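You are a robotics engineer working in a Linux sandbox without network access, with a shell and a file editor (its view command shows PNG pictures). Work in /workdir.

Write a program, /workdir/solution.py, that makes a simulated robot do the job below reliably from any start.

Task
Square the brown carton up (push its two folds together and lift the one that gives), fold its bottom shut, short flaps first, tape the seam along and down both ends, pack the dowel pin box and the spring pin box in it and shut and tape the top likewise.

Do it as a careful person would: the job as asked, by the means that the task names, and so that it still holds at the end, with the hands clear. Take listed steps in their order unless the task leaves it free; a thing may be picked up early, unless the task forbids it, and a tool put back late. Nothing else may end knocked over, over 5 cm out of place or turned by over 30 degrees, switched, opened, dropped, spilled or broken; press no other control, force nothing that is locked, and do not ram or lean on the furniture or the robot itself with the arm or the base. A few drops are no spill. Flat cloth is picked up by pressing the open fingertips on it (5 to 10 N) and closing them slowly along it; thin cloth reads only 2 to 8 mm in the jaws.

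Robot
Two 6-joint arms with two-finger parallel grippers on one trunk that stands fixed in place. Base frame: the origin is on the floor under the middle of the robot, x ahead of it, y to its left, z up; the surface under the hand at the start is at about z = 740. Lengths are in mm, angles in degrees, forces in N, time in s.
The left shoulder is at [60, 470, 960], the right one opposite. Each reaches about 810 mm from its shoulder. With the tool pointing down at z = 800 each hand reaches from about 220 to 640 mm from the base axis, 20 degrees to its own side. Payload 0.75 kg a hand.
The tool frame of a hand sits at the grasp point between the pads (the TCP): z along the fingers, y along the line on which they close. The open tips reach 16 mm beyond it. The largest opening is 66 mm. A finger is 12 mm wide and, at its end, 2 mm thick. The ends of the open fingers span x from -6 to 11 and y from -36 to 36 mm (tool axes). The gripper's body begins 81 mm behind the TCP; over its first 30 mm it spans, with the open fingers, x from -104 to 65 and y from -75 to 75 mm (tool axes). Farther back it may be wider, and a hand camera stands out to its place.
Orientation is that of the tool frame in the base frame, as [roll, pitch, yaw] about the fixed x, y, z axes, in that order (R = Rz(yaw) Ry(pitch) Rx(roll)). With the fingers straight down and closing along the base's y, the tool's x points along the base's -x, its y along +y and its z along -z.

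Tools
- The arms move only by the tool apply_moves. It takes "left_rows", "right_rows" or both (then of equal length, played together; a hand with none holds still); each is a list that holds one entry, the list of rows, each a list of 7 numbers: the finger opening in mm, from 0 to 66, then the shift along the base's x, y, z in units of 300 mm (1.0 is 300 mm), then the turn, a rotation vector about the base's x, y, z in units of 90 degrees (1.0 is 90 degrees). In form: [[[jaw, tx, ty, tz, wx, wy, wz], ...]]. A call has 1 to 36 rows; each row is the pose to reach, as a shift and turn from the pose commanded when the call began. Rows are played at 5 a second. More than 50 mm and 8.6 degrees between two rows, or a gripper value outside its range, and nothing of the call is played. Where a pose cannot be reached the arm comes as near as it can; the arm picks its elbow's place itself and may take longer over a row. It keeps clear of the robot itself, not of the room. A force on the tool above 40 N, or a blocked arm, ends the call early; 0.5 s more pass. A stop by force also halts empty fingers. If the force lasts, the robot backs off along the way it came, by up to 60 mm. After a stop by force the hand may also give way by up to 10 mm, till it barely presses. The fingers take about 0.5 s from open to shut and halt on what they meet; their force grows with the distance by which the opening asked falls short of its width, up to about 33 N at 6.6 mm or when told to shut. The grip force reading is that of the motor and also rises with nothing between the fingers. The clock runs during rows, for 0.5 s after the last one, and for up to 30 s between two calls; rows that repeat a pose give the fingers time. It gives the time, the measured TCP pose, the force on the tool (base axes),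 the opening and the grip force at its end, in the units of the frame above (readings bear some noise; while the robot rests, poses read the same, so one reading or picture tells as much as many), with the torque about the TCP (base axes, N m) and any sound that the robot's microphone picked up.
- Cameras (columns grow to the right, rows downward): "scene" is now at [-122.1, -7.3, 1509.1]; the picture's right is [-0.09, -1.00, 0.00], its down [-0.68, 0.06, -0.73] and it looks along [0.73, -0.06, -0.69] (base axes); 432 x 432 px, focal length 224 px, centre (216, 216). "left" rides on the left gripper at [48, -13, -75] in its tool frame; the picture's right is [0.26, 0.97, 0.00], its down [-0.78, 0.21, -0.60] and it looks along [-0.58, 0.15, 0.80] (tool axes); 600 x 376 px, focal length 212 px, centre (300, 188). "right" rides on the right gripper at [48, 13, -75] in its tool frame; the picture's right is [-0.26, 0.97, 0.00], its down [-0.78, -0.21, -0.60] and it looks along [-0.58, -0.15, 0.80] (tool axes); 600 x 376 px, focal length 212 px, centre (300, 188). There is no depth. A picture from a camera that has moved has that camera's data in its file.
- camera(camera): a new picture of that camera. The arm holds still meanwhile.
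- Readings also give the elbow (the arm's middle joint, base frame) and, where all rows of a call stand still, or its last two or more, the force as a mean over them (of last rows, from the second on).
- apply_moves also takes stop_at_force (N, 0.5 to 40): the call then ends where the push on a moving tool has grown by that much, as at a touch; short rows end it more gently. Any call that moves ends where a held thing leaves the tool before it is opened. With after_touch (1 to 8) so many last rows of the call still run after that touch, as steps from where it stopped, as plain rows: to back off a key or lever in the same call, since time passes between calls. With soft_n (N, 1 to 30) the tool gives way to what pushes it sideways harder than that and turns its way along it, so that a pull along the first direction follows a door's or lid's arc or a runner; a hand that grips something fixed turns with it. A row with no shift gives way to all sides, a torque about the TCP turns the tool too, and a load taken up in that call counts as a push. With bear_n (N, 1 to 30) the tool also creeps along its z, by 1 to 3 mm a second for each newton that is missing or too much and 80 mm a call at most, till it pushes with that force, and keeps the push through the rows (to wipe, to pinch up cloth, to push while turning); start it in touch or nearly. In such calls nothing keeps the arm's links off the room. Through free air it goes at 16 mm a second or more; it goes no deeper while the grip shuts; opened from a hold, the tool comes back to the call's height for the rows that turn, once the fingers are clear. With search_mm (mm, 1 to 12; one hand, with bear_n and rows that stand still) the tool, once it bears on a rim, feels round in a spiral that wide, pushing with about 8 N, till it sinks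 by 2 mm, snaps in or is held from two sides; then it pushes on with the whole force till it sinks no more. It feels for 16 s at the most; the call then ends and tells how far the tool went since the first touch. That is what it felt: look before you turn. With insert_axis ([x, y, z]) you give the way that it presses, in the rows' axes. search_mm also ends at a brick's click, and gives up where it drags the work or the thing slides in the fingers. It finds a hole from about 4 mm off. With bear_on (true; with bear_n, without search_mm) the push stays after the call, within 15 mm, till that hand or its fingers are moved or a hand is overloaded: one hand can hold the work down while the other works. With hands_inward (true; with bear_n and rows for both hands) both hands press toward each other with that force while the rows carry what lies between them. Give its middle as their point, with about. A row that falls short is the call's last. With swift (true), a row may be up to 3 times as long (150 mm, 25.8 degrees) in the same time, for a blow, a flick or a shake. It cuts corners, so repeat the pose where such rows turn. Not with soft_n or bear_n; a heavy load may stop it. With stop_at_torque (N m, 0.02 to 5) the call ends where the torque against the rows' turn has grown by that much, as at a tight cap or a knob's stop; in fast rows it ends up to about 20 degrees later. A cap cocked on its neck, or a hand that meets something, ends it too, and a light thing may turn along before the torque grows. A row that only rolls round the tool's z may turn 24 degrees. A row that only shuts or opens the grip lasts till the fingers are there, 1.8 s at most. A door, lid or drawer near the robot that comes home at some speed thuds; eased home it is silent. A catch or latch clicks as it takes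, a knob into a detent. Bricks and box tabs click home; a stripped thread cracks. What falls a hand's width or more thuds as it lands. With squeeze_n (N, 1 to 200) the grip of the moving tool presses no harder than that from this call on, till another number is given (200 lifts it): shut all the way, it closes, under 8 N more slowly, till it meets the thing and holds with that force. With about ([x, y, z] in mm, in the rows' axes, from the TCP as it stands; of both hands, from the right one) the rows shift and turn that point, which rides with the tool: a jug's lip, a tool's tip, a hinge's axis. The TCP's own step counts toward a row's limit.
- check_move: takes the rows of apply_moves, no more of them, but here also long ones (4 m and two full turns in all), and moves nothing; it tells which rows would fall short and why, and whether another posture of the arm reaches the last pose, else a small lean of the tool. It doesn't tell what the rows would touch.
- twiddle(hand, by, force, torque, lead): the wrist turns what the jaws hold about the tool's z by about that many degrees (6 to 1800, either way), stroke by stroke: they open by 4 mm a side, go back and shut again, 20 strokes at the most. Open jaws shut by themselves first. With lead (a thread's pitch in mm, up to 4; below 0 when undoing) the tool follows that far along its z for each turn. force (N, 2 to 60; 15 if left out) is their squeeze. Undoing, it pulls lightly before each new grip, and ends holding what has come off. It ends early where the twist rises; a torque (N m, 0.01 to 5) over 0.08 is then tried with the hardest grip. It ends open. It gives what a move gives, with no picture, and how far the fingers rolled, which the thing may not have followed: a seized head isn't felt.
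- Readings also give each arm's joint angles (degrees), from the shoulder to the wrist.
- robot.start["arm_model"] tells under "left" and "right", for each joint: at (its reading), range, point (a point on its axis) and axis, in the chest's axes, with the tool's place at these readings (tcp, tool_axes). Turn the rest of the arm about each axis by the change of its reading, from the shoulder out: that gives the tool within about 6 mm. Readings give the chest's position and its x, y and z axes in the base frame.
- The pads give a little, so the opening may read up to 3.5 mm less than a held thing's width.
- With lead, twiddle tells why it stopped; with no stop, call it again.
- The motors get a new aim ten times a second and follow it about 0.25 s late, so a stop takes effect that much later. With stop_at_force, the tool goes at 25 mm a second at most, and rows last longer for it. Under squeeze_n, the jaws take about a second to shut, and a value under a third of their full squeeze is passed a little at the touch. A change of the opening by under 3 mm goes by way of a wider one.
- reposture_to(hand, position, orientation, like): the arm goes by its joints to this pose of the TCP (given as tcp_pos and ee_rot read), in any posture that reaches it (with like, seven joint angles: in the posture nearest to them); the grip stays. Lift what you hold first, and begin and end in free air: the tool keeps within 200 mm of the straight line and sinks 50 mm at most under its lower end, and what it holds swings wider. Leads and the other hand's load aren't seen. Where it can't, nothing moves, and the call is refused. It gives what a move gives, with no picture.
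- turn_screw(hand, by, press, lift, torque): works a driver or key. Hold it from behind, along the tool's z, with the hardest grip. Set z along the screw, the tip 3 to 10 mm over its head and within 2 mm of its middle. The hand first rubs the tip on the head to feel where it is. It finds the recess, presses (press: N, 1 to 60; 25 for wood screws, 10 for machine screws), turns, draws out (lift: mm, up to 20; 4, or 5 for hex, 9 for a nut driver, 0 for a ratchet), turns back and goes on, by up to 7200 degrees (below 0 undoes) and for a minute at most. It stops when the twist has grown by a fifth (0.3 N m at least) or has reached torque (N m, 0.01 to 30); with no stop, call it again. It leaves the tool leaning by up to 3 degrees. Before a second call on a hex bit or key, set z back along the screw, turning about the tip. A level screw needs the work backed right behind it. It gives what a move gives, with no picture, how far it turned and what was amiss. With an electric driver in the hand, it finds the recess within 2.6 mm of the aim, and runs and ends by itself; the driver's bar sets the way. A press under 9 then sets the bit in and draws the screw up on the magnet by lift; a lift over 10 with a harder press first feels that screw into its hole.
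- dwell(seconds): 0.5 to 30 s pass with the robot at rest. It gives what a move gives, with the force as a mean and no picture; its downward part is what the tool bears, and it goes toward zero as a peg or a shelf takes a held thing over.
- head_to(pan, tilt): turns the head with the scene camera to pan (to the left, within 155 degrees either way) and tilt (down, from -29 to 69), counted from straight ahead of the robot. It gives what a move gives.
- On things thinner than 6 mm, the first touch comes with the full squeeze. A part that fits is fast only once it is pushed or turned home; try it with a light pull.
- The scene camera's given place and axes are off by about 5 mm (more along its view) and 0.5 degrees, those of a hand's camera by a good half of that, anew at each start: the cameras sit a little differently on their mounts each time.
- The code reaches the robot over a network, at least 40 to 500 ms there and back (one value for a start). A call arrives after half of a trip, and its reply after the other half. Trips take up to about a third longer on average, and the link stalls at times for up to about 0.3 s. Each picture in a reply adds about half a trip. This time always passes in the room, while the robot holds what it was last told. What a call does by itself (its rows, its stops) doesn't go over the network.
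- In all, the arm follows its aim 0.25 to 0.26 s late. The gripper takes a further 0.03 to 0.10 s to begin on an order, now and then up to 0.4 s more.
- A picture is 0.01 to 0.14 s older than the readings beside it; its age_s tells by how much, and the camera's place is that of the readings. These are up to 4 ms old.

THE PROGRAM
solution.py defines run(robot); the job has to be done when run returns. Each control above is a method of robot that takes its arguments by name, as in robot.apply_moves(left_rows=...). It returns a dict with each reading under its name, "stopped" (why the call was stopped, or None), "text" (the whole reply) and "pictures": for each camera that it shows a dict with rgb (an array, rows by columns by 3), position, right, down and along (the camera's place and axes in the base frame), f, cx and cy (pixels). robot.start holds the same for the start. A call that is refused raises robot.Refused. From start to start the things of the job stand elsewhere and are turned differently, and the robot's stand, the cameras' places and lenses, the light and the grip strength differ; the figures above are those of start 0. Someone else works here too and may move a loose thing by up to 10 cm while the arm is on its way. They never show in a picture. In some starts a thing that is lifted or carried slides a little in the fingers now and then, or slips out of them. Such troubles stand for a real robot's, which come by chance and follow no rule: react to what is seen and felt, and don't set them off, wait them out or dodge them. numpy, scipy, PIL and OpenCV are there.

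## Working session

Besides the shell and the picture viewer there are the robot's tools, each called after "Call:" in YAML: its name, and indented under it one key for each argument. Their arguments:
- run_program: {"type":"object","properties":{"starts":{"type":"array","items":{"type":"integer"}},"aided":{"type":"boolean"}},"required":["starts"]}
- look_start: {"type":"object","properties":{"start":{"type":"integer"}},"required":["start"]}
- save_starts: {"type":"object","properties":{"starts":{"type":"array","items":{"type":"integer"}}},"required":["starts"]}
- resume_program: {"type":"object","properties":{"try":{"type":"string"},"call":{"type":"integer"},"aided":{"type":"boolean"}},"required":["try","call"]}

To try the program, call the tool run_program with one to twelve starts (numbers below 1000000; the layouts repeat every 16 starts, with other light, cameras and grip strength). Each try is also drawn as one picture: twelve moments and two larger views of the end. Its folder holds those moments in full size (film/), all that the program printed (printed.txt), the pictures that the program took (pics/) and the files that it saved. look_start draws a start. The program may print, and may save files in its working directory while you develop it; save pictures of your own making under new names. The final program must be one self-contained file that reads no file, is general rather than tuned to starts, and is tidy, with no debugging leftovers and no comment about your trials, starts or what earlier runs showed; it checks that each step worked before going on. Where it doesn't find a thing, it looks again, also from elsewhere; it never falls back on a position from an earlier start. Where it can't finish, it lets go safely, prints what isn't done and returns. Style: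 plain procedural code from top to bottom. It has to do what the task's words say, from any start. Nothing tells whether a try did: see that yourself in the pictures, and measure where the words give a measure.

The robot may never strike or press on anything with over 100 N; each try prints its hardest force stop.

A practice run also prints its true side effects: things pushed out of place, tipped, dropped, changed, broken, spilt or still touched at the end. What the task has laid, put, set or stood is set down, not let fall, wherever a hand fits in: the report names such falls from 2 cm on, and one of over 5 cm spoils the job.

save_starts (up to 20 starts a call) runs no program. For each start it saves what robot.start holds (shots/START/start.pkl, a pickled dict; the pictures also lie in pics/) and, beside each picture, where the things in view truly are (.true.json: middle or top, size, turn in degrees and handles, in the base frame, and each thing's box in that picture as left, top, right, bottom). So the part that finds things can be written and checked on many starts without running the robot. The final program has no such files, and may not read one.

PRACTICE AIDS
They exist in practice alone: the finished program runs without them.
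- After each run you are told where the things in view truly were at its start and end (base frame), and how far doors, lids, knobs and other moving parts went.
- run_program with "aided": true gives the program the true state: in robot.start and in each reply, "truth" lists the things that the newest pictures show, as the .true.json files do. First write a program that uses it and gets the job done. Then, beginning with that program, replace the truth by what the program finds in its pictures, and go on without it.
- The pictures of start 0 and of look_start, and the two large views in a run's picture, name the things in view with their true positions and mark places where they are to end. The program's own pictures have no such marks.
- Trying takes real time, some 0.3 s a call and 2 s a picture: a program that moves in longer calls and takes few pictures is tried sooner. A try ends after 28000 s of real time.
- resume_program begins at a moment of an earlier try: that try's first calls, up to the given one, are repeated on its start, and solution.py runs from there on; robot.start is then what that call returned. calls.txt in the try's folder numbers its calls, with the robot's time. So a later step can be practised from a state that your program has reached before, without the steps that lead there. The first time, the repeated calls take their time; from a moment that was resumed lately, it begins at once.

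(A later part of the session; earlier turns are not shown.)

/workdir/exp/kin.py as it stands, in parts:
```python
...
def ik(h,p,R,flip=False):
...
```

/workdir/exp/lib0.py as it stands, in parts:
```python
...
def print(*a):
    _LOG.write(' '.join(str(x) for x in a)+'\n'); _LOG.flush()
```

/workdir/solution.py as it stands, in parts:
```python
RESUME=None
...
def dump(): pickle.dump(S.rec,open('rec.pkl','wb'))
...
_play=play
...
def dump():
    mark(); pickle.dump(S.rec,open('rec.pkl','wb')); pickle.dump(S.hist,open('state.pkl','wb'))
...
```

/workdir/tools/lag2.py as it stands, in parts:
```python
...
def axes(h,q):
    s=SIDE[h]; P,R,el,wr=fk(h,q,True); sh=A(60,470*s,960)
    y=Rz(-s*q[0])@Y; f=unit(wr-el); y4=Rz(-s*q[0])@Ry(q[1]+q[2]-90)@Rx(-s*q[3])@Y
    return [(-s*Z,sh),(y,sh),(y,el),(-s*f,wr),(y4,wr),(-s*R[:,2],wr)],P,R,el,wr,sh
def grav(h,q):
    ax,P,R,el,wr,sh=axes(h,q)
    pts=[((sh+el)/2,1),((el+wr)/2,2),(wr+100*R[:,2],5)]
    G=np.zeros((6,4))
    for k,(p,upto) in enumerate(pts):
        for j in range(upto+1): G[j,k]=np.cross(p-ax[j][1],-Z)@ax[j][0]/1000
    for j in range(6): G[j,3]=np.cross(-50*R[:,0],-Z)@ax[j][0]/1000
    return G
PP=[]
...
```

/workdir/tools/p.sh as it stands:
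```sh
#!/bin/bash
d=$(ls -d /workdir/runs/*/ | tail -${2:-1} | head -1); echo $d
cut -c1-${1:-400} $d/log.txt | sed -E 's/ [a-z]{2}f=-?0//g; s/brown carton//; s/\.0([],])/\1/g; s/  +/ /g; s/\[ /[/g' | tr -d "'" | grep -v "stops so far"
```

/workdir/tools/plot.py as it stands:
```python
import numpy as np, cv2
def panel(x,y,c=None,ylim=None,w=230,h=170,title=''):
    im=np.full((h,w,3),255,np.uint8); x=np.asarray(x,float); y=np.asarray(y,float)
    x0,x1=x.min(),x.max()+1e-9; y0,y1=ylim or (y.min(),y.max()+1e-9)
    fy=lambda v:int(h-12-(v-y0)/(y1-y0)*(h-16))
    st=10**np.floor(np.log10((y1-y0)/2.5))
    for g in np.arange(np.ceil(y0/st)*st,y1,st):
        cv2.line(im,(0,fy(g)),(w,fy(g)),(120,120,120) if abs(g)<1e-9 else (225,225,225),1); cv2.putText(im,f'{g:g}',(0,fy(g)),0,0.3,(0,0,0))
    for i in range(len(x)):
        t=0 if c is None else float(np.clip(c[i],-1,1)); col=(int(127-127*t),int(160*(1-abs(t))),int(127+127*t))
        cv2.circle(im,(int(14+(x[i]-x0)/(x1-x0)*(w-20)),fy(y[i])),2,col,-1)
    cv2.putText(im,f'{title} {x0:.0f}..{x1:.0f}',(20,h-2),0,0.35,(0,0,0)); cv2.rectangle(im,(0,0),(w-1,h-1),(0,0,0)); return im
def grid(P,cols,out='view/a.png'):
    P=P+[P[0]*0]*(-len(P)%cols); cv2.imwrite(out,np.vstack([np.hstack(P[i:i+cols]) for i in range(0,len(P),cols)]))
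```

```bash
cd /workdir && tools/p.sh 200 2; tools/p.sh 200; python tools/lag2.py
```

```text
/workdir/runs/017_start0/
[0] home: L (352,248,1038) d(2,-2,-12) F(9,-7,4) R (352,-247,1039) d(2,3,-11) F(11,8,5)
 note [left hand out of reach, approached as far as the arm can: row 2 (row 2: the arm is stretched; short by 8.0 mm and 1.0 degrees)]
 STOP None
 note [right hand out of reach, approached as far as the arm can: row 1 (row 1: joint 5 at its end (1 is at the shoulder); short by 7.0 mm and 1.0 degrees)]
 STOP None
/workdir/runs/017_start5/
[0] home: L (351,248,1038) d(1,-2,-12) F(9,-8,2) R (350,-250,1034) d(0,0,-16) F(0,0,-7)
 note [left hand out of reach, approached as far as the arm can: row 1 (row 1: joint 2 at its end (1 is at the shoulder); short by 4.0 mm and 1.0 degrees)]
 STOP None
 STOP None
 STOP None
 STOP None
 STOP None
017_start0 left off [[-0.1, -0.0, 0.0, 0.0, 0.1, 0.0], [-0.1, 0.5, 0.1, -0.1, -0.0, 0.1], [-0.2, 0.2, 0.4, -0.1, 0.0, 0.0]] rms [0.13 0.33 0.3  0.2  0.22 0.27]
[[-0.13 -0.88 -0.44 -0.17 -0.25 -0.26]
 [ 0.    2.93  0.86  4.51  0.49  0.  ]
 [ 0.   -0.51  0.    0.    0.    0.  ]
 [ 0.    0.    0.    1.91  0.37 -0.55]]
017_start0 right off [[0.4, 0.1, -0.2, 0.1, 0.0, 0.0], [-0.7, 0.2, -0.9, -0.1, 0.1, -0.0], [-0.3, 0.0, -0.6, -0.0, -0.0, -0.1]] rms [0.17 0.29 0.31 0.21 0.24 0.28]
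[[-0.13 -0.92 -0.51 -0.26 -0.31 -0.26]
 [ 0.    2.19  0.98  5.39  0.75  0.  ]
 [ 0.    2.45  0.    0.    0.    0.  ]
 [ 0.    0.    0.   -0.99  0.    3.62]]
017_start5 left off [[-0.5, 0.8, -1.8, -0.3, -0.2, -0.1], [24.3, -27.7, 4.8, -11.0, 58.8, -21.5], [23.5, -22.3, 3.5, 6.3, 60.7, -19.9], [54.7, -38.4, 0.7, 20.8, 75.1, 0.4], [-0.8, 0.6, 0.2, -0.0, 0.0, 0.2], [-0.5, 0.7, -0.4, 0.2, 0.1, 0.1]] rms [1.15 2.75 2.84 2.6  8.42 0.32]
[[ -0.12  -0.98  -0.08  -0.1   -1.84  -0.27]
 [  0.     2.63  -0.98   0.45 -17.56  -0.  ]
 [  0.    12.77   0.     0.     0.     0.  ]
 [  0.     0.     0.     5.76 -55.18  -3.03]]
017_start5 right off [[-0.3, 0.2, -0.1, -0.1, 0.1, 0.0], [0.7, 0.0, -1.6, -0.2, -0.0, 0.1], [-0.2, 1.6, 2.8, 0.1, -0.4, -8.0], [0.2, -1.1, -2.8, -0.3, -0.1, -0.3], [-0.2, 0.5, 0.2, 0.0, 0.1, -0.0], [0.3, -0.2, -0.1, 0.0, 0.1, 0.1]] rms [0.1  0.36 0.24 0.18 0.18 0.24]
[[-0.15 -0.89 -0.47 -0.26 -0.23 -0.23]
 [ 0.    2.22  1.06  4.54  1.47  0.  ]
 [ 0.    2.17  0.    0.    0.    0.  ]
 [ 0.    0.    0.    0.33 -0.35  0.06]]
```

View /workdir/view/a.png

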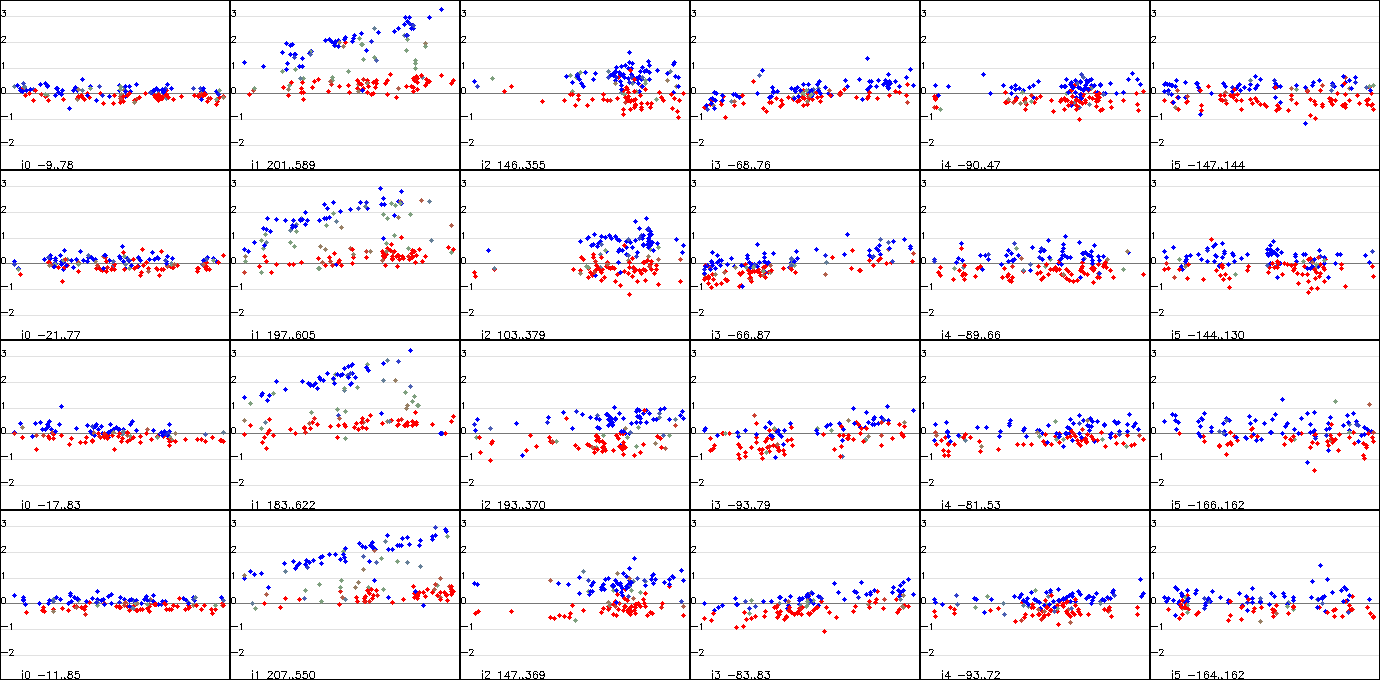

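```bash
cd /workdir && cat > tools/lag3.py <<'EOF'
src=open('tools/lag2.py').read().split('PP=[]')[0]; exec(src)
E=[];T=[];G=[];DQ=[];Q=[]
for run,hs in(('017_start0',('left','right')),('017_start5',('right',))):
    D=pickle.load(open(f'runs/{run}/lag.pkl','rb'))
    for h in hs:
        prev=None
        for d in D:
            (p,R),q,m,f,t=d[h]; qc=ik(h,p,R)
            if qc is not None and prev is not None and np.abs(q-qc).max()<4:
                ax,P,*_=axes(h,q)
                T.append([a@(np.cross((P-o)/1000,f)+t) for a,o in ax]); E.append(q-qc); G.append(grav(h,q)); DQ.append(q-prev); Q.append(q)
            prev=q
E,T,G,DQ=map(np.array,(E,T,G,DQ)); PP=[]
for j in range(6):
    M=np.c_[T[:,j],G[:,j,2],G[:,j,1],G[:,j,0]]
    c=np.linalg.lstsq(M,E[:,j],rcond=None)[0]; print(j,'deg/Nm, grav',c,'rms',(E[:,j]-M@c).std().round(2))
    PP.append(panel(T[:,j],E[:,j]-M[:,1:]@c[1:],DQ[:,j],title=f'j{j}'))
for j in range(6):
    w=(np.abs(DQ[:,j])>0.4)&(np.abs(DQ[:,j])<8); s=np.sign(DQ[:,j]); g=G[:,j,2]
    M=np.c_[s,s*np.abs(g),g]; c=np.linalg.lstsq(M[w],E[w,j],rcond=None)[0]; print(j,'fric',c,'rms',(E[:,j]-M@c)[w].std().round(2))
    PP.append(panel(np.clip(DQ[:,j],-15,15),E[:,j]-M@c,DQ[:,j],(-1.5,1.5),title=f'j{j}'))
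grid(PP,6)
EOF
python tools/lag3.py
```

```text
0 deg/Nm, grav [0.02 0.   0.   0.  ] rms 0.2
1 deg/Nm, grav [ 0.03  2.34  1.96 -7.35] rms 0.88
2 deg/Nm, grav [0.15 0.11 1.8  0.  ] rms 0.37
3 deg/Nm, grav [-0.12  4.99  0.    0.  ] rms 0.32
4 deg/Nm, grav [-0.05  1.67  0.    0.  ] rms 0.36
5 deg/Nm, grav [ 1.19 -0.    0.    0.  ] rms 0.39
0 fric [-0.16  0.    0.  ] rms 0.15
1 fric [-0.21 -1.65  2.79] rms 0.41
2 fric [-0.36 -0.47  1.09] rms 0.37
3 fric [-0.2  -0.63  4.49] rms 0.22
4 fric [-0.29  0.36  1.35] rms 0.25
5 fric [-0.27  0.    0.  ] rms 0.29
```

View /workdir/view/a.png

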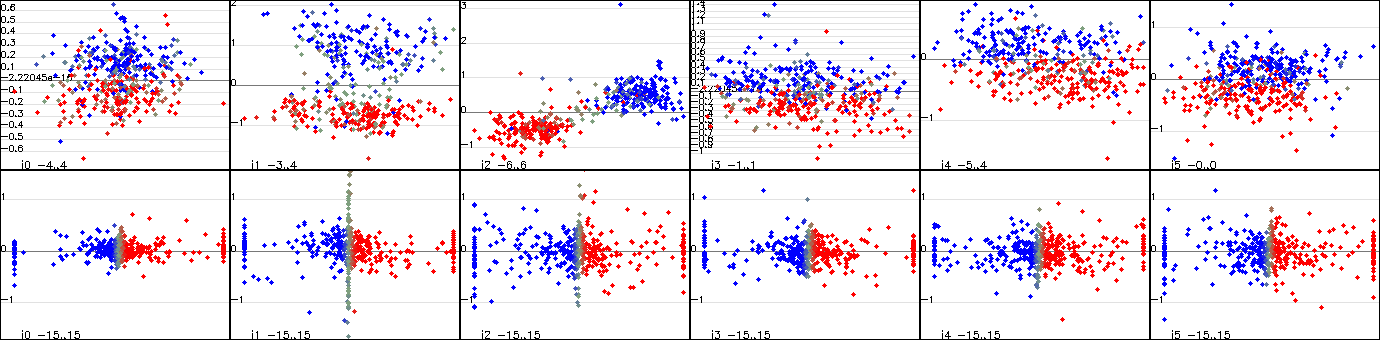

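```bash
cd /workdir
cat > exp/core.py <<'EOF'
import numpy as np
import cv2
from scipy.optimize import least_squares
from scipy.spatial.transform import Rotation

X, Y, Z = np.eye(3)
HANDS = ("left", "right")
SIDE = {"left": 1, "right": -1}
LIMITS = np.array([[-172, 172], [-102, 68], [18, 175], [-172, 172], [-103, 124], [-172, 172]], float)
TOOL = np.array([[0, 0, 1], [0, 1, 0], [-1, 0, 0]], float)
SAG = np.array([0, 2.85, 1.05, 4.5, 1.3, 0])
FRICTION = np.array([0.15, 0.25, 0.36, 0.2, 0.27, 0.26])
FRICTION_LOAD = np.array([0, 1.6, 0.47, 0.6, 0, 0])

state = {}
arms = {h: {} for h in HANDS}


class Trouble(Exception):
    """A step could not be done."""


def vec(*v):
    return np.array(v, float)


def unit(v):
    return np.asarray(v, float) / np.linalg.norm(v)


def turn(axis, degrees):
    return Rotation.from_rotvec(unit(axis) * np.radians(degrees)).as_matrix()


def rotvec(R):
    return Rotation.from_matrix(R).as_rotvec()


def matrix(w):
    return Rotation.from_rotvec(w).as_matrix()


def angle(R):
    return np.degrees(np.linalg.norm(rotvec(R)))


def sin(d):
    return np.sin(np.radians(d))


def cos(d):
    return np.cos(np.radians(d))


def heading(d):
    return vec(cos(d), sin(d), 0)


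def bearing(v):
    return np.degrees(np.arctan2(v[1], v[0]))


def wrap(d, period=360):
    return (d + period / 2) % period - period / 2


def frame(z, y):
    z = unit(z)
    y = unit(y - z * (y @ z))
    return np.column_stack([np.cross(y, z), y, z])


def rx(d):
    return np.array([[1, 0, 0], [0, cos(d), -sin(d)], [0, sin(d), cos(d)]])


def ry(d):
    return np.array([[cos(d), 0, sin(d)], [0, 1, 0], [-sin(d), 0, cos(d)]])


def rz(d):
    return np.array([[cos(d), -sin(d), 0], [sin(d), cos(d), 0], [0, 0, 1]])


# ---------------------------------------------------------------- arms

def links(hand, q):
    """TCP, tool axes, and each joint's axis and a point on it."""
    s = SIDE[hand]
    shoulder = vec(60, 470 * s, 960)
    upper = rz(-s * q[0]) @ ry(q[1])
    elbow = shoulder + upper @ [60, 0, 300]
    fore = upper @ ry(q[2] - 90)
    wrist = elbow + 300 * fore[:, 0]
    rolled = fore @ rx(-s * q[3])
    end = rolled @ ry(q[4]) @ rx(-s * q[5])
    axes = np.array([-s * Z, upper[:, 1], upper[:, 1], -s * fore[:, 0], rolled[:, 1], -s * end[:, 0]])
    return wrist + 200 * end[:, 0], end @ TOOL, axes, np.array([shoulder, shoulder, elbow, wrist, wrist, wrist])


def solve(hand, p, R, near=None):
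    """Joint angles for a pose, in the posture nearest to near; None if it is too far away."""
    s = SIDE[hand]
    w = p - 200 * R[:, 2] - [60, 470 * s, 960]
    d, a = np.linalg.norm(w), np.hypot(60, 300)
    c1, c2 = (a * a + d * d - 9e4) / (2 * a * d), (a * a + 9e4 - d * d) / (600 * a)
    if max(abs(c1), abs(c2)) > 1:
        return None
    offset = np.degrees(np.arctan2(60, 300))
    q1 = np.degrees(np.arctan2(np.hypot(w[0], w[1]), w[2]) - np.arccos(c1)) - offset
    q2 = 180 - np.degrees(np.arccos(c2)) + offset
    M = (rz(bearing(w)) @ ry(q1 + q2 - 90)).T @ R @ TOOL.T
    q = vec(-s * bearing(w), q1, q2, -s * np.degrees(np.arctan2(M[1, 0], -M[2, 0])),
            np.degrees(np.arccos(np.clip(M[0, 0], -1, 1))), -s * np.degrees(np.arctan2(M[0, 1], M[0, 2])))
    if near is None:
        return q
    both = [near + wrap(c - near) for c in (q, q * [1, 1, 1, 1, -1, 1] + [0, 0, 0, 180, 0, 180])]
    return min(both, key=lambda c: np.abs(c - near).sum())


def slack(q):
    return -99 if q is None else np.minimum(q - LIMITS[:, 0], LIMITS[:, 1] - q).min()


def room(hand, poses):
    """The least distance (degrees) from a joint's end along a chain of poses."""
    q, least = None, 99
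    for pose in poses:
        q = solve(hand, pose[0], pose[1], q)
        least = min(least, slack(q))
        if q is None:
            break
        least = min(least, abs(q[4]) - 5)
    return least


def call(name, **args):
    reply = getattr(state["robot"], name)(**args)
    if "left_tcp_pos" in reply:
        state["reading"] = reply
    return reply


def reading(hand, name):
    return np.array(state["reading"][hand + "_" + name], float)


def pose_of(hand):
    return reading(hand, "tcp_pos"), Rotation.from_euler("xyz", reading(hand, "ee_rot"), degrees=True).as_matrix()


def joints(hand):
    return solve(hand, *pose_of(hand), reading(hand, "joint angles")[[0, 1, 3, 4, 5, 6]])


def goal_of(hand):
    return links(hand, arms[hand]["q"])[:2]


def adopt(hand):
    """Take the measured pose as both goal and command, as the robot does after a stop."""
    arms[hand].update(q=joints(hand), sent=pose_of(hand), way=np.zeros(6), bias=np.zeros(6))


def command(hand):
    """The pose to ask for so that the soft joints come to rest at the goal."""
    arm = arms[hand]
    p, R, axes, points = links(hand, arm["q"])
    lever = np.einsum("ij,ij->i", np.cross(p - 100 * R[:, 2] - points, -Z), axes) / 1000
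    q = arm["q"] + arm["bias"] - SAG * lever + (FRICTION + FRICTION_LOAD * np.abs(lever)) * arm["way"]
    return links(hand, np.clip(q, LIMITS[:, 0] - 2, LIMITS[:, 1] + 1))[:2]


def between(a, b, t):
    return a[0] + (b[0] - a[0]) * t, matrix(rotvec(b[1] @ a[1].T) * t) @ a[1]


def steps(a, b, step, turn_step):
    return max(1, int(np.ceil(max(np.linalg.norm(b[0] - a[0]) / step, angle(b[1] @ a[1].T) / turn_step) - 1e-6)))


def play(plan, hold=0, **options):
    """Play equally long lists of joint goals; False if the robot stopped early."""
    rows = {h: [arms[h]["sent"]] for h in plan}
    for k in range(len(next(iter(plan.values())))):
        aims = {}
        for h in plan:
            arm = arms[h]
            arm["way"] = np.clip(arm["way"] + (plan[h][k] - arm["q"]) / 0.15, -1, 1)
            arm["q"] = plan[h][k]
            aims[h] = command(h)
        n = max(steps(rows[h][-1], aims[h], 49, 8.4) for h in plan)
        for h in plan:
            last = rows[h][-1]
            rows[h] += [between(last, aims[h], (i + 1) / n) for i in range(n)]
    rows = {h: r[1:] + r[-1:] * hold for h, r in rows.items()}
    for first in range(0, len(next(iter(rows.values()))), 36):
        args = {}
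        for h, r in rows.items():
            p0, R0 = arms[h]["sent"]
            part = r[first:first + 36]
            args[h + "_rows"] = [[[float(arms[h]["jaw"]), *((p - p0) / 300).tolist(),
                                   *(rotvec(R @ R0.T) / (np.pi / 2)).tolist()] for p, R in part]]
            arms[h]["sent"] = part[-1]
        reply = call("apply_moves", **args, **options)
        if reply["stopped"] or "out of reach" in reply["text"]:
            for h in plan:
                adopt(h)
            state["stop"] = reply["stopped"] or "out of reach"
            return False
    return True


def move(left=None, right=None, step=30, turn_step=6, hold=0, **options):
    """Straight moves through poses (position, axes); None keeps what the hand has."""
    routes = {h: r if isinstance(r, list) else [r] for h, r in zip(HANDS, (left, right)) if r is not None}
    plan = {h: [arms[h]["q"]] for h in routes}
    now = {h: goal_of(h) for h in routes}
    for k in range(max(map(len, routes.values()))):
        then = {}
        for h, r in routes.items():
            pose = (*r[min(k, len(r) - 1)], None, None)
            then[h] = tuple(now[h][i] if pose[i] is None else pose[i] for i in range(2))
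        n = max(steps(now[h], then[h], step, turn_step) for h in routes)
        for h in routes:
            for i in range(n):
                q = solve(h, *between(now[h], then[h], (i + 1) / n), plan[h][-1])
                if slack(q) < 0:
                    raise Trouble(f"the {h} hand cannot reach {then[h][0].round()}")
                plan[h].append(q)
        now = then
    return play({h: p[1:] for h, p in plan.items()}, hold, **options)


def shift(left=None, right=None, **options):
    return move(*[None if d is None else (goal_of(h)[0] + d,) for h, d in zip(HANDS, (left, right))], **options)


def swing(left=None, right=None, **options):
    """Go to poses through free air: the TCP along a line where it can, the wrist by its joints."""
    ends = {h: (pose[0], solve(h, *pose)) for h, pose in zip(HANDS, (left, right)) if pose is not None}
    for h, (p, q) in ends.items():
        if slack(q) < 0:
            raise Trouble(f"the {h} hand cannot reach {p.round()}")
    n = 1 + int(max(max(np.abs(q - arms[h]["q"]).max() / 7, np.linalg.norm(p - goal_of(h)[0]) / 35)
                    for h, (p, q) in ends.items()))
    plan = {}
    for h, (p, q) in ends.items():
        p0, q0 = goal_of(h)[0], arms[h]["q"]
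        plan[h] = []
        for t in np.arange(1, n + 1) / n:
            mixed = q0 + (q - q0) * t
            drift = p0 + (p - p0) * t - links(h, mixed)[0]
            for _ in range(3):
                tcp, _, axes, points = links(h, mixed)
                J = np.radians(np.cross(axes[:3], tcp - points[:3]).T)
                mixed[:3] += np.linalg.solve(J.T @ J + 0.3 * np.eye(3), J.T @ (p0 + (p - p0) * t - tcp))
                mixed = np.clip(mixed, LIMITS[:, 0], LIMITS[:, 1])
            plan[h].append(mixed)
    return play(plan, **options)


def settle(*hands, tolerance=1.5, tries=3):
    """Take out what is left between goal and reading, in free air."""
    for _ in range(tries):
        off = [h for h in hands if np.linalg.norm(goal_of(h)[0] - pose_of(h)[0]) > tolerance]
        if not off:
            return
        for h in off:
            arm = arms[h]
            error = arm["q"] - joints(h)
            arm["bias"] = arm["bias"] + 0.8 * error
            arm["way"] = np.clip(arm["way"] + error / 0.25, -1, 1)
        play({h: [arms[h]["q"]] for h in off})


def jaws(left=None, right=None, wait=3, **options):
    hands = [h for h, j in zip(HANDS, (left, right)) if j is not None]
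    for h, j in zip(HANDS, (left, right)):
        if j is not None:
            arms[h]["jaw"] = j
    return play({h: [arms[h]["q"]] for h in hands}, wait, **options)

EOF
sed -i '/drift = p0/d' exp/core.py
cat > exp/dev.py <<'EOF'
import pickle, os, copy
np.set_printoptions(precision=1, suppress=True, linewidth=200)
class S: pass
_LOG=open('log.txt','w') if __name__!='offline' else None
if _LOG:
    def print(*a): _LOG.write(' '.join(str(x) for x in a)+'\n'); _LOG.flush()
V={}
def I(v): return '('+','.join(str(int(round(x))) for x in v)+')'
def upd(r):
    if 'truth' in r: S.truth={t['name'].replace('brown carton ',''):t for t in r['truth']}
def mark(): S.hist[S.call]=copy.deepcopy((arms,V))
_call=call; _play=play
def call(name,**a):
    r=_call(name,**a); S.call+=1; upd(r); mark()
    odd=[f'{k}: {v}' for k,v in r.items() if not k.startswith(('left_','right_','left joints','right joints','chest','head','time','truth','pictures','text','stop'))]
    if odd: print('   note',odd)
    if r.get('stopped'): print(f'   [{S.call}] STOP',r['stopped'][:90])
    return r
def play(*a,**k):
    ok=_play(*a,**k); mark(); return ok
def pic(c,tag=None):
    P=call('camera',camera=c)['pictures'][c]
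    if tag: cv2.imwrite(f'{len(S.rec):02d}_{tag}_{c}.png',P['rgb'][:,:,::-1])
    S.rec.append(dict(tag=tag,cam=c,pic=P,truth=S.truth,last={k:v for k,v in state['reading'].items() if k not in('pictures','truth','text')}))
    return P
def st(tag='',hands=HANDS):
    s=f"[{S.call}] {tag}:"
    for h in hands:
        p,R=pose_of(h); o=float(reading(h,'opening'))
        s+=f" {h[0].upper()} {I(p)} d{I(p-goal_of(h)[0])} F{I(reading(h,'force'))}"+(f" o{o}" if abs(o-arms[h]['jaw'])>1 else '')
    print(s)
def cart():
    T=S.truth; th=[T[n]['now'] if n!='back wall' else 180-T[n]['now'] for n in('left wall','right wall','back wall') if n in T]
    th=np.mean(th) if th else 90; d=vec(-cos(th),sin(th),0); n=vec(sin(th),cos(th),0)
    L0,R0=vec(100,0,0),vec(-100,0,0)
    W={'front':vec(0,-1.75,0),'right':R0+70*d-1.75*n,'left':L0+70*d+1.75*n,'back':140*d+vec(0,1.75,0)}
    P={'right':R0,'back':R0+140*d,'left':L0+140*d}; M=[];O=[]
    for w,c in W.items():
        k='brown carton' if w=='front' else w+' wall'
        if k in T:
            M.append(c);O.append(T[k]['centre'])
            if w in P: M.append(P[w]);O.append(T[k]['pivot'])
        for e,s in(('top',1),('bottom',-1)):
            k=f'{w} {e} flap'
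            if k in T: M.append(c+Z*s*(50.5 if w in('front','back') else 46.5));O.append(T[k]['pivot'])
    M=np.array(M);O=np.array(O,float)
    R=Rotation.align_vectors(O-O.mean(0),M-M.mean(0))[0].as_matrix()
    return O.mean(0)+R@(70*d-M.mean(0)),R,th
def cs(tag=''):
    try: p,R,th=cart()
    except Exception: print('     no carton'); return
    fl=' '.join(''.join(w[0] for w in n.split()[:2])+f"={t['now']:.0f}" for n,t in sorted(S.truth.items()) if 'flap' in n and abs(t['now'])>1.5)
    print(f'     {tag} C{I(p)} a{I(100*R[:,0])} c{I(100*R[:,2])} th{th:.0f} {fl}')
def tr(*names):
    print('      ',' '.join(f"{n[-7:]}:"+I(t.get('centre',t.get('top')))+''.join(f" {k}{t[k]:.0f}" for k in('yaw','tilt') if k in t) for n,t in S.truth.items() if n in names))
def run(robot):
    S.hist={}; S.call=0; S.rec=[]; S.truth={}
    state['robot']=robot; state['reading']=robot.start; upd(robot.start)
    if RESUME:
        S.call=RESUME[1]; f=f'/workdir/{RESUME[0]}/state.pkl'
        if os.path.exists(f): S.hist=pickle.load(open(f,'rb'))
    saved=S.hist.get(S.call)
    if 'left_tcp_pos' not in robot.start: call('dwell',seconds=0.5)
    if saved and len(saved)==2:
        for h in HANDS: arms[h].update(saved[0][h])
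        V.update(saved[1])
    else:
        for h in HANDS:
            adopt(h); arms[h]['jaw']=float(np.clip(reading(h,'opening'),0,66))
    try: main()
    except Exception:
        import traceback; print(traceback.format_exc()[-700:])
    finally:
        mark(); pickle.dump(S.rec,open('rec.pkl','wb')); pickle.dump(S.hist,open('state.pkl','wb'))
EOF
cat > tools/b.sh <<'EOF'
#!/bin/bash
# build: b.sh eN [try call]
cd /workdir
if [ -n "$2" ]; then R="('$2',$3)"; else R=None; fi
(cat exp/core.py; echo "RESUME=$R"; cat exp/dev.py exp/steps.py exp/$1.py) > solution.py
python -m py_compile solution.py
EOF
cat > exp/steps.py <<'EOF'
def resync(h,p,R):
    call('reposture_to',hand=h,position=p.tolist(),orientation=Rotation.from_matrix(R).as_euler('xyz',degrees=True).tolist())
    adopt(h); arms[h]['sent']=(p,R)
def either(h,make):
    c=[make(s) for s in(1,-1)]; m=[room(h,x) for x in c]; print('   room',h,I(m)); return c[int(np.argmax(m))]
DOWN=frame(-Z,Y)
EOF
cat > exp/e8.py <<'EOF'
def main():
    for h in HANDS: resync(h,vec(330,SIDE[h]*300,1050),DOWN)
    pic('scene'); cs()
    p,R,th=cart()
    p1=vec(350,-30,861.5); a=heading(40); R1=np.column_stack([a,np.cross(-Z,a),-Z])
    g=vec(-102,48,-96)
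    path=[(p,R),(p+60*Z,R)]+[(between((p,R),(p1,R1),t)[0]+Z*(60+20*sin(180*t)),between((p,R),(p1,R1),t)[1]) for t in np.linspace(0.1,1,10)]+[(p1+15*Z,R1),(p1,R1)]
    P=either('right',lambda s:[(c+M@g,M@frame(vec(0,-1,1),s*X)) for c,M in path])
    z=P[0][1][:,2]
    arms['right']['jaw']=40
    swing(None,(P[0][0]-70*z,P[0][1])); st('above',['right']); settle('right'); st('settled',['right'])
    move(None,P[0],step=12); st('at',['right']); cs()
    jaws(None,0); st('grip',['right']); cs()
    for k in (slice(1,2),slice(2,7),slice(7,12),slice(12,13),slice(13,14)):
        move(None,P[k],step=12,turn_step=4); st('turn',['right']); cs()
    pic('scene','turned')
    jaws(None,30); cs()
    shift(None,-70*P[-1][1][:,2],step=12); cs()
    pic('scene','free')
EOF
grep -n "camera" runs/015_start0/calls.txt | tail -3; tools/b.sh e8 runs/015_start0 47; mv runs/015_start0/state.pkl runs/015_start0/state_old.pkl
```

```text
48:48 65.9 s camera
56:56 83.4 s camera
58:58 85.3 s camera
```

Call:
resume_program:
  try: "runs/015_start0"
  call: 47
  aided: true

```text
start 0: the program ran to its end; ended at 93 s after 16 calls; force stops 3, the hardest at 42 N; side effects: none; picture: runs/018_start0/film.png
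truly, at the start (base frame, mm): dowel pin box middle [597.0, 88.0, 757.0], turned 96.0 degrees; brown carton inside top [357.0, -32.0, 813.0], turned -101.0 degrees; spring pin box middle [580.0, -133.0, 757.0], turned 153.0 degrees; brown carton back wall middle [374.0, -177.0, 751.0], turned to 178.0 degrees (shut 90.0, open 0.0); brown carton back top flap middle [459.0, -194.0, 751.0], turned to 0.0 degrees (shut 90.0, open 0.0); brown carton back bottom flap middle [289.0, -161.0, 751.0], turned to 0.0 degrees (shut 90.0, open 0.0); red tape gun middle [415.0, 239.0, 769.0], turned 2.0 degrees; brown carton left bottom flap middle [326.0, 5.0, 748.0], turned to 0.0 degrees (shut 90.0, open 0.0); brown carton left wall middle [407.0, -10.0, 748.0], turned to 2.0 degrees (shut 90.0, open 0.0); brown carton front bottom flap middle [316.0, -24.0, 742.0], turned to 0.0 degrees (shut 90.0, open 0.0); brown carton front top flap middle [486.0, -56.0, 742.0], turned to 0.0 degrees (shut 90.0, open 0.0); brown carton left top flap middle [487.0, -26.0, 748.0], turned to 0.0 degrees (shut 90.0, open 0.0)
truly, at the end (base frame, mm): brown carton middle [340.0, -6.0, 861.0], turned -133.0 degrees; dowel pin box middle [597.0, 88.0, 757.0], turned 96.0 degrees; brown carton inside top [393.0, -55.0, 906.0], turned -133.0 degrees; brown carton right bottom flap middle [324.0, -130.0, 944.0], turned to 0.5 degrees (shut 90.0, open 0.0); brown carton back bottom flap middle [440.0, -100.0, 947.0], turned to 11.5 degrees (shut 90.0, open 0.0); brown carton front bottom flap middle [341.0, -7.0, 948.0], turned to 1.0 degrees (shut 90.0, open 0.0); brown carton right wall middle [324.0, -130.0, 861.0], turned to 89.6 degrees (shut 90.0, open 0.0); brown carton back wall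 middle [445.0, -105.0, 861.0], turned to 90.4 degrees (shut 90.0, open 0.0); brown carton left bottom flap middle [462.0, 19.0, 944.0], turned to 0.0 degrees (shut 90.0, open 0.0); brown carton right top flap middle [323.0, -130.0, 779.0], turned to -0.2 degrees (shut 90.0, open 0.0); brown carton left wall middle [462.0, 19.0, 861.0], turned to 89.6 degrees (shut 90.0, open 0.0); red tape gun middle [415.0, 239.0, 769.0], turned 2.0 degrees; brown carton back top flap middle [445.0, -104.0, 775.0], turned to 0.8 degrees (shut 90.0, open 0.0); brown carton front top flap middle [341.0, -7.0, 775.0], turned to 1.9 degrees (shut 90.0, open 0.0); brown carton left top flap middle [462.0, 19.0, 779.0], turned to 0.0 degrees (shut 90.0, open 0.0)
truly, parts that move: brown carton back wall turns from 90 (shut) to 0 (open) degrees: 178 at the start, 45 to 178 on the way, 90.4 at the end; brown carton back top flap turns from 90 (shut) to 0 (open) degrees: 0 at the start, 0 to 0.8 on the way, 0.8 at the end; brown carton back bottom flap turns from 90 (shut) to 0 (open) degrees: 0 at the start, 0 to 29.6 on the way, 11.5 at the end; brown carton left bottom flap turns from 90 (shut) to 0 (open) degrees: 0 at the start, 0 to 0 on the way, 0 at the end; brown carton left wall turns from 90 (shut) to 0 (open) degrees: 2 at the start, 2 to 135.1 on the way, 89.6 at the end; brown carton front bottom flap turns from 90 (shut) to 0 (open) degrees: 0 at the start, 0 to 1 on the way, 1 at the end; brown carton front top flap turns from 90 (shut) to 0 (open) degrees: 0 at the start, 0 to 11.3 on the way, 1.9 at the end; brown carton left top flap turns from 90 (shut) to 0 (open) degrees: 0 at the start, 0 to 0 on the way, 0 at the end
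```

```bash
cd /workdir && tools/p.sh
```

```text
/workdir/runs/018_start0/
 note [taken: ]
 C(399,-102,814) a(4,100,0) c(100,-4,0) th89 
 room right (41,41)
[51] above: R (250,-198,913) d(1,0,2) F(1,3,5)
[52] settled: R (250,-198,910) d(0,0,-1) F(0,2,5)
[53] at: R (298,-198,862) d(-1,2,1) F(-6,-8,7)
 C(418,-89,814) a(-10,100,0) c(100,10,1) th93 bb=30
[54] grip: R (299,-198,862) d(0,2,0) F(-5,-6,5) o2.2
 C(422,-88,814) a(-9,100,0) c(100,9,1) th93 bb=27 rb=4
[55] turn: R (298,-200,918) d(-2,0,-4) F(-1,-1,-8) o2.2
 C(425,-97,840) a(-4,96,-27) c(100,4,0) th80 bb=26 rb=-2
[56] turn: R (292,-158,998) d(0,-1,-2) F(-7,-9,-4) o2.2
 C(380,-67,873) a(27,96,0) c(71,-20,-68) th81 bb=26
[57] turn: R (302,-133,1013) d(0,-1,-4) F(0,2,2) o2.2
 C(349,-35,875) a(62,79,0) c(19,-15,-97) th83 bb=26
 [58] STOP stopped in row 4 (right hand): the force on the tool passed its limit at 42 N (the reading
[58] turn: R (309,-130,1004) d(0,0,0) F(-1,-2,1) o2.4
 C(351,-29,868) a(66,75,0) c(12,-11,-99) th86 bb=26
 [59] STOP stopped in row 4 (right hand): the force on the tool passed its limit at 40 N (the reading
[59] turn: R (311,-128,1003) d(0,0,0) F(0,0,3) o2.4
 C(353,-25,867) a(68,73,0) c(10,-9,-99) th86 bb=26
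 note [taken: ]
 C(358,-20,869) a(68,73,0) c(11,-11,-99) th92 bb=23 ft=9
 C(393,-56,861) a(68,73,0) c(0,0,-100) th90 bb=12 ft=2
 note [taken: ]
```

```bash
cd /workdir && sed -i "s/'pictures','text','stop'))/'pictures','text','stop','taken'))/" exp/dev.py && python - <<'EOF'
s=open('exp/e8.py').read()
s=s.replace("    for h in HANDS: resync(h,vec(330,SIDE[h]*300,1050),DOWN)\n    pic('scene'); cs()\n","    cs()\n").replace("vec(-102,48,-96)","vec(-102,0,-97)")
s=s.replace("P=either('right',lambda s:[(c+M@g,M@frame(vec(0,-1,1),s*X)) for c,M in path])","P=[(c+M@g,M@frame(vec(0,-0.8,1),-X)) for c,M in path]; print(room('right',P),P[0][1][:,0])")
s=s.replace("p1=vec(350,-30,861.5); a=heading(40)","p1=vec(350,0,861.5); a=heading(45)")
open('exp/e8.py','w').write(s)
EOF
tools/b.sh e8 runs/018_start0 50
```

```text
(no output)
```

Call:
resume_program:
  try: "runs/018_start0"
  call: 50
  aided: true

```text
start 0: the program ran to its end; ended at 95 s after 13 calls; force stops 2, the hardest at 41 N; side effects: pin carton right bottom is still touched; pin carton back bottom is still touched; picture: runs/019_start0/film.png
truly, at the start (base frame, mm): dowel pin box middle [597.0, 88.0, 757.0], turned 96.0 degrees; brown carton inside top [357.0, -32.0, 813.0], turned -101.0 degrees; spring pin box middle [580.0, -133.0, 757.0], turned 153.0 degrees; brown carton back wall middle [374.0, -177.0, 751.0], turned to 178.0 degrees (shut 90.0, open 0.0); brown carton back top flap middle [459.0, -194.0, 751.0], turned to 0.0 degrees (shut 90.0, open 0.0); brown carton back bottom flap middle [289.0, -161.0, 751.0], turned to 0.0 degrees (shut 90.0, open 0.0); red tape gun middle [415.0, 239.0, 769.0], turned 2.0 degrees; brown carton left bottom flap middle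 [326.0, 5.0, 748.0], turned to 0.0 degrees (shut 90.0, open 0.0); brown carton left wall middle [407.0, -10.0, 748.0], turned to 2.0 degrees (shut 90.0, open 0.0); brown carton front bottom flap middle [316.0, -24.0, 742.0], turned to 0.0 degrees (shut 90.0, open 0.0); brown carton front top flap middle [486.0, -56.0, 742.0], turned to 0.0 degrees (shut 90.0, open 0.0); brown carton left top flap middle [487.0, -26.0, 748.0], turned to 0.0 degrees (shut 90.0, open 0.0)
truly, at the end (base frame, mm): brown carton middle [300.0, 1.0, 864.0], turned -120.0 degrees; dowel pin box middle [597.0, 88.0, 757.0], turned 96.0 degrees; brown carton inside top [344.0, -7.0, 936.0], turned -120.0 degrees; brown carton right bottom flap middle [279.0, -82.0, 991.0], turned to -11.8 degrees (shut 90.0, open 0.0); brown carton right wall middle [309.0, -109.0, 920.0], turned to 91.8 degrees (shut 90.0, open 0.0); brown carton back bottom flap middle [386.0, -9.0, 1002.0], turned to 9.2 degrees (shut 90.0, open 0.0); brown carton back wall middle [418.0, -46.0, 931.0], turned to 88.2 degrees (shut 90.0, open 0.0); brown carton front bottom flap middle [273.0, 35.0, 939.0], turned to 1.2 degrees (shut 90.0, open 0.0); brown carton right top flap middle [335.0, -143.0, 849.0], turned to -0.9 degrees (shut 90.0, open 0.0); brown carton back top flap middle [446.0, -81.0, 857.0], turned to 0.0 degrees (shut 90.0, open 0.0); brown carton left bottom flap middle [383.0, 97.0, 946.0], turned to -0.4 degrees (shut 90.0, open 0.0); brown carton front top flap middle [329.0, -35.0, 791.0], turned to 2.0 degrees (shut 90.0, open 0.0); brown carton left wall middle [409.0, 63.0, 876.0], turned to 91.8 degrees (shut 90.0, open 0.0); brown carton left top flap middle [435.0, 29.0, 805.0], turned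 to 0.8 degrees (shut 90.0, open 0.0); red tape gun middle [415.0, 239.0, 769.0], turned 2.0 degrees
truly, parts that move: brown carton back wall turns from 90 (shut) to 0 (open) degrees: 178 at the start, 45 to 178 on the way, 88.2 at the end; brown carton back top flap turns from 90 (shut) to 0 (open) degrees: 0 at the start, 0 to 0 on the way, 0 at the end; brown carton back bottom flap turns from 90 (shut) to 0 (open) degrees: 0 at the start, 0 to 20.9 on the way, 9.2 at the end; brown carton left bottom flap turns from 90 (shut) to 0 (open) degrees: 0 at the start, -0.5 to 0 on the way, -0.4 at the end; brown carton left wall turns from 90 (shut) to 0 (open) degrees: 2 at the start, 2 to 135.1 on the way, 91.8 at the end; brown carton front bottom flap turns from 90 (shut) to 0 (open) degrees: 0 at the start, 0 to 6.1 on the way, 1.2 at the end; brown carton front top flap turns from 90 (shut) to 0 (open) degrees: 0 at the start, 0 to 10.6 on the way, 2 at the end; brown carton left top flap turns from 90 (shut) to 0 (open) degrees: 0 at the start, 0 to 0.8 on the way, 0.8 at the end
```

```bash
cd /workdir && tools/p.sh
```

```text
/workdir/runs/019_start0/
 C(399,-102,814) a(4,100,0) c(100,-4,0) th89 
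40.712248632076665 [0.6 -0. 0.8]
[51] above: R (247,-195,864) d(3,3,6) F(1,4,11)
 note ["right hand out of reach, approached as far as the arm can: row 1 (row 1: the arm would meet the robots body; short by 7.0 mm and 2.0 degrees)"]
[52] settled: R (247,-194,864) d(0,0,0) F(0,5,11)
 note ["right hand out of reach, approached as far as the arm can: row 1 (row 1: the arm would meet the robots body; short by 12.0 mm and 0.0 degrees)"]
[53] at: R (246,-195,863) d(0,0,0) F(0,3,10)
 C(384,-90,829) a(4,100,0) c(98,-4,20) th98 bb=21 fb=6
[54] grip: R (246,-195,863) d(0,0,0) F(0,6,4) o2.3
 C(382,-90,828) a(2,100,0) c(98,-2,19) th94 bb=12 fb=6 rb=-2
[55] turn: R (294,-203,870) d(-4,-3,-4) F(-4,-1,-7) o2.3
 C(423,-95,827) a(-2,100,-1) c(99,2,14) th94 bb=12 fb=3 rb=-2
[56] turn: R (266,-129,968) d(-1,-3,-2) F(-5,-10,-4) o2.3
 C(376,-47,855) a(31,95,0) c(84,-27,-47) th85 bb=9 rb=-4
[57] turn: R (277,-76,1017) d(-1,-3,-2) F(-8,-9,-3) o2.3
 C(341,6,878) a(66,75,0) c(34,-30,-89) th91 bb=8 rb=-3
 [58] STOP stopped in row 4 (right hand): the force on the tool passed its limit at 41 N (the reading
[58] turn: R (273,-67,1014) d(0,0,0) F(-7,-6,-2) o2.4
 C(342,11,876) a(69,72,0) c(34,-33,-88) th93 bb=8 rb=-6
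[59] turn: R (276,-59,1012) d(-2,13,54) F(1,-1,38) o2.6
 C(355,10,875) a(77,63,1) c(31,-37,-87) th98 bb=8 rb=-12 rt=-4
 C(350,18,874) a(68,73,0) c(32,-30,-90) th102 bb=13 ft=10 rb=-12
 C(359,-22,897) a(50,84,-21) c(32,-41,-86) th92 bb=9 ft=2 rb=-12
```

```bash
cd /workdir && cat >> exp/steps.py <<'EOF'
def clamp_pose(h,p,R,dc,sq,sgn,off=(0,0,0),tilt=30):
    a=R[:,0]*np.sign(R[1,0]); out=SIDE[h]*a; d=R@dc; n=np.cross(a,d); lam=tilt*n[2]
    z=-out*cos(lam)-n*sin(lam)
    return p+R@vec(*off)+out*(103.5-sq)-16*z,frame(z,sgn*d)
def clamp_plan(path,dc,sq,off=(0,0,0)):
    out={}
    for h in HANDS:
        opts=[]
        for sgn in(1,-1):
            P=[clamp_pose(h,p,R,dc,sq,sgn,off) for p,R in path]; opts.append((room(h,P),sgn,P))
        m,sgn,P=max(opts,key=lambda o:o[0]); print(h,'room',[round(o[0]) for o in opts],I(solve(h,*P[0])),I(solve(h,*P[-1]))); out[h]=(sgn,P)
    return out
EOF
cat > exp/e6.py <<'EOF'
def main():
    p,R,th=cart(); cs()
    p1=vec(350,-40,861.5); R1=np.column_stack([Y,X,-Z])
    path=[(p,R),(p+40*Z,R)]+[(between((p,R),(p1,R1),t)[0]+Z*(40+30*sin(180*t)),between((p,R),(p1,R1),t)[1]) for t in np.linspace(0.1,1,10)]+[(p1+10*Z,R1),(p1,R1)]
    dc=unit([0,1,1])
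    P=clamp_plan(path,dc,8)
    o={h:clamp_pose(h,p,R,dc,-25,P[h][0]) for h in HANDS}
    swing(*[(o[h][0]+140*Z,o[h][1]) for h in HANDS]); jaws(66,66); move(*[o[h] for h in HANDS]); st('beside'); settle(*HANDS); st('beside'); cs()
    move(*[P[h][1][0] for h in HANDS],step=6); st('squeeze'); cs()
    for k in (slice(1,2),slice(2,7),slice(7,12),slice(12,13),slice(13,14)):
        move(*[P[h][1][k] for h in HANDS],step=12,turn_step=4); st('turn'); cs()
    pic('scene','turned')
    move(*[clamp_pose(h,p1,R1,dc,-30,P[h][0]) for h in HANDS],step=8); st('free'); cs()
    pic('scene','free')
EOF
tools/b.sh e6 runs/018_start0 50
```

```text
(no output)
```

Call:
resume_program:
  try: "runs/018_start0"
  call: 50
  aided: true

```text
start 0: the program ran to its end; ended at 93 s after 13 calls; force stops 0; side effects: none; picture: runs/020_start0/film.png
truly, at the start (base frame, mm): dowel pin box middle [597.0, 88.0, 757.0], turned 96.0 degrees; brown carton inside top [357.0, -32.0, 813.0], turned -101.0 degrees; spring pin box middle [580.0, -133.0, 757.0], turned 153.0 degrees; brown carton back wall middle [374.0, -177.0, 751.0], turned to 178.0 degrees (shut 90.0, open 0.0); brown carton back top flap middle [459.0, -194.0, 751.0], turned to 0.0 degrees (shut 90.0, open 0.0); brown carton back bottom flap middle [289.0, -161.0, 751.0], turned to 0.0 degrees (shut 90.0, open 0.0); red tape gun middle [415.0, 239.0, 769.0], turned 2.0 degrees; brown carton left bottom flap middle [326.0, 5.0, 748.0], turned to 0.0 degrees (shut 90.0, open 0.0); brown carton left wall middle [407.0, -10.0, 748.0], turned to 2.0 degrees (shut 90.0, open 0.0); brown carton front bottom flap middle [316.0, -24.0, 742.0], turned to 0.0 degrees (shut 90.0, open 0.0); brown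 carton front top flap middle [486.0, -56.0, 742.0], turned to 0.0 degrees (shut 90.0, open 0.0); brown carton left top flap middle [487.0, -26.0, 748.0], turned to 0.0 degrees (shut 90.0, open 0.0)
truly, at the end (base frame, mm): brown carton middle [284.0, -37.0, 861.0], turned -96.0 degrees; dowel pin box middle [597.0, 88.0, 757.0], turned 96.0 degrees; brown carton inside top [355.0, -45.0, 906.0], turned -96.0 degrees; spring pin box middle [586.0, -135.0, 757.0], turned 155.0 degrees; brown carton right wall middle [345.0, -139.0, 861.0], turned to 95.5 degrees (shut 90.0, open 0.0); brown carton left wall middle [367.0, 63.0, 861.0], turned to 95.5 degrees (shut 90.0, open 0.0); brown carton left top flap middle [367.0, 63.0, 779.0], turned to 0.0 degrees (shut 90.0, open 0.0); brown carton right bottom flap middle [345.0, -139.0, 944.0], turned to 0.1 degrees (shut 90.0, open 0.0); brown carton right top flap middle [345.0, -139.0, 779.0], turned to 0.2 degrees (shut 90.0, open 0.0); brown carton left bottom flap middle [367.0, 63.0, 944.0], turned to 0.0 degrees (shut 90.0, open 0.0); brown carton back wall middle [428.0, -39.0, 861.0], turned to 84.5 degrees (shut 90.0, open 0.0); red tape gun middle [416.0, 241.0, 769.0], turned 3.0 degrees; brown carton front bottom flap middle [284.0, -37.0, 948.0], turned to 0.2 degrees (shut 90.0, open 0.0); brown carton front top flap middle [284.0, -37.0, 775.0], turned to 0.3 degrees (shut 90.0, open 0.0); brown carton back top flap middle [428.0, -39.0, 775.0], turned to 0.1 degrees (shut 90.0, open 0.0); brown carton back bottom flap middle [428.0, -39.0, 948.0], turned to 0.0 degrees (shut 90.0, open 0.0)
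truly, parts that move: brown carton back wall turns from 90 (shut) to 0 (open) degrees: 178 at the start, 76.5 to 178 on the way, 84.5 at the end; brown carton back top flap turns from 90 (shut) to 0 (open) degrees: 0 at the start, 0 to 0.1 on the way, 0.1 at the end; brown carton back bottom flap turns from 90 (shut) to 0 (open) degrees: 0 at the start, 0 to 0 on the way, 0 at the end; brown carton left bottom flap turns from 90 (shut) to 0 (open) degrees: 0 at the start, 0 to 0 on the way, 0 at the end; brown carton left wall turns from 90 (shut) to 0 (open) degrees: 2 at the start, 2 to 103.5 on the way, 95.5 at the end; brown carton front bottom flap turns from 90 (shut) to 0 (open) degrees: 0 at the start, 0 to 0.2 on the way, 0.2 at the end; brown carton front top flap turns from 90 (shut) to 0 (open) degrees: 0 at the start, 0 to 0.3 on the way, 0.3 at the end; brown carton left top flap turns from 90 (shut) to 0 (open) degrees: 0 at the start, 0 to 0 on the way, 0 at the end
```

```bash
cd /workdir && tools/p.sh
```

```text
/workdir/runs/020_start0/
 C(399,-102,814) a(4,100,0) c(100,-4,0) th89 
left room [-98, 23] (43,45,105,136,52,-26) (32,38,107,94,69,84)
right room [31, -93] (15,37,133,120,70,-38) (21,34,115,87,74,79)
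[53] beside: L (400,40,821) d(-1,-1,3) F(-6,4,6) R (388,-244,819) d(-1,1,1) F(-6,-1,7)
[54] beside: L (401,40,818) d(0,-1,0) F(-7,3,7) R (390,-245,817) d(0,0,0) F(-6,0,7)
 C(399,-102,814) a(4,100,0) c(100,-4,0) th89 
[55] squeeze: L (414,20,816) d(14,12,-2) F(-9,22,11) R (396,-223,816) d(5,-10,-1) F(-10,-19,10)
 C(407,-94,813) a(7,100,0) c(100,-7,0) th94 
[56] turn: L (414,22,848) d(14,14,-10) F(9,6,-10) R (394,-221,851) d(4,-8,-6) F(5,-11,-11)
 C(406,-93,847) a(8,100,-1) c(100,-8,-1) th94 
[57] turn: L (391,50,905) d(14,12,-9) F(-1,13,-8) R (377,-192,911) d(5,-11,-5) F(-12,-18,1)
 C(385,-67,902) a(11,99,7) c(71,-3,-70) th104 
[58] turn: L (365,82,900) d(11,12,-6) F(4,11,2) R (358,-161,900) d(4,-10,-6) F(-6,-17,4)
 C(361,-37,896) a(15,99,7) c(1,7,-100) th99 
[59] turn: L (366,82,872) d(12,12,-3) F(-7,20,4) R (358,-160,872) d(4,-9,-4) F(-7,-19,5)
 C(361,-36,868) a(16,99,7) c(0,7,-100) th100 
[60] turn: L (370,83,864) d(16,13,-2) F(-6,23,7) R (360,-158,868) d(6,-8,3) F(-10,-19,12)
 C(363,-35,864) a(16,99,3) c(0,3,-100) th103 
[62] free: L (355,109,862) d(1,0,-4) F(8,-5,-8) R (354,-190,862) d(0,-1,-3) F(9,3,-7)
 C(356,-38,861) a(11,99,0) c(0,0,-100) th96 
```

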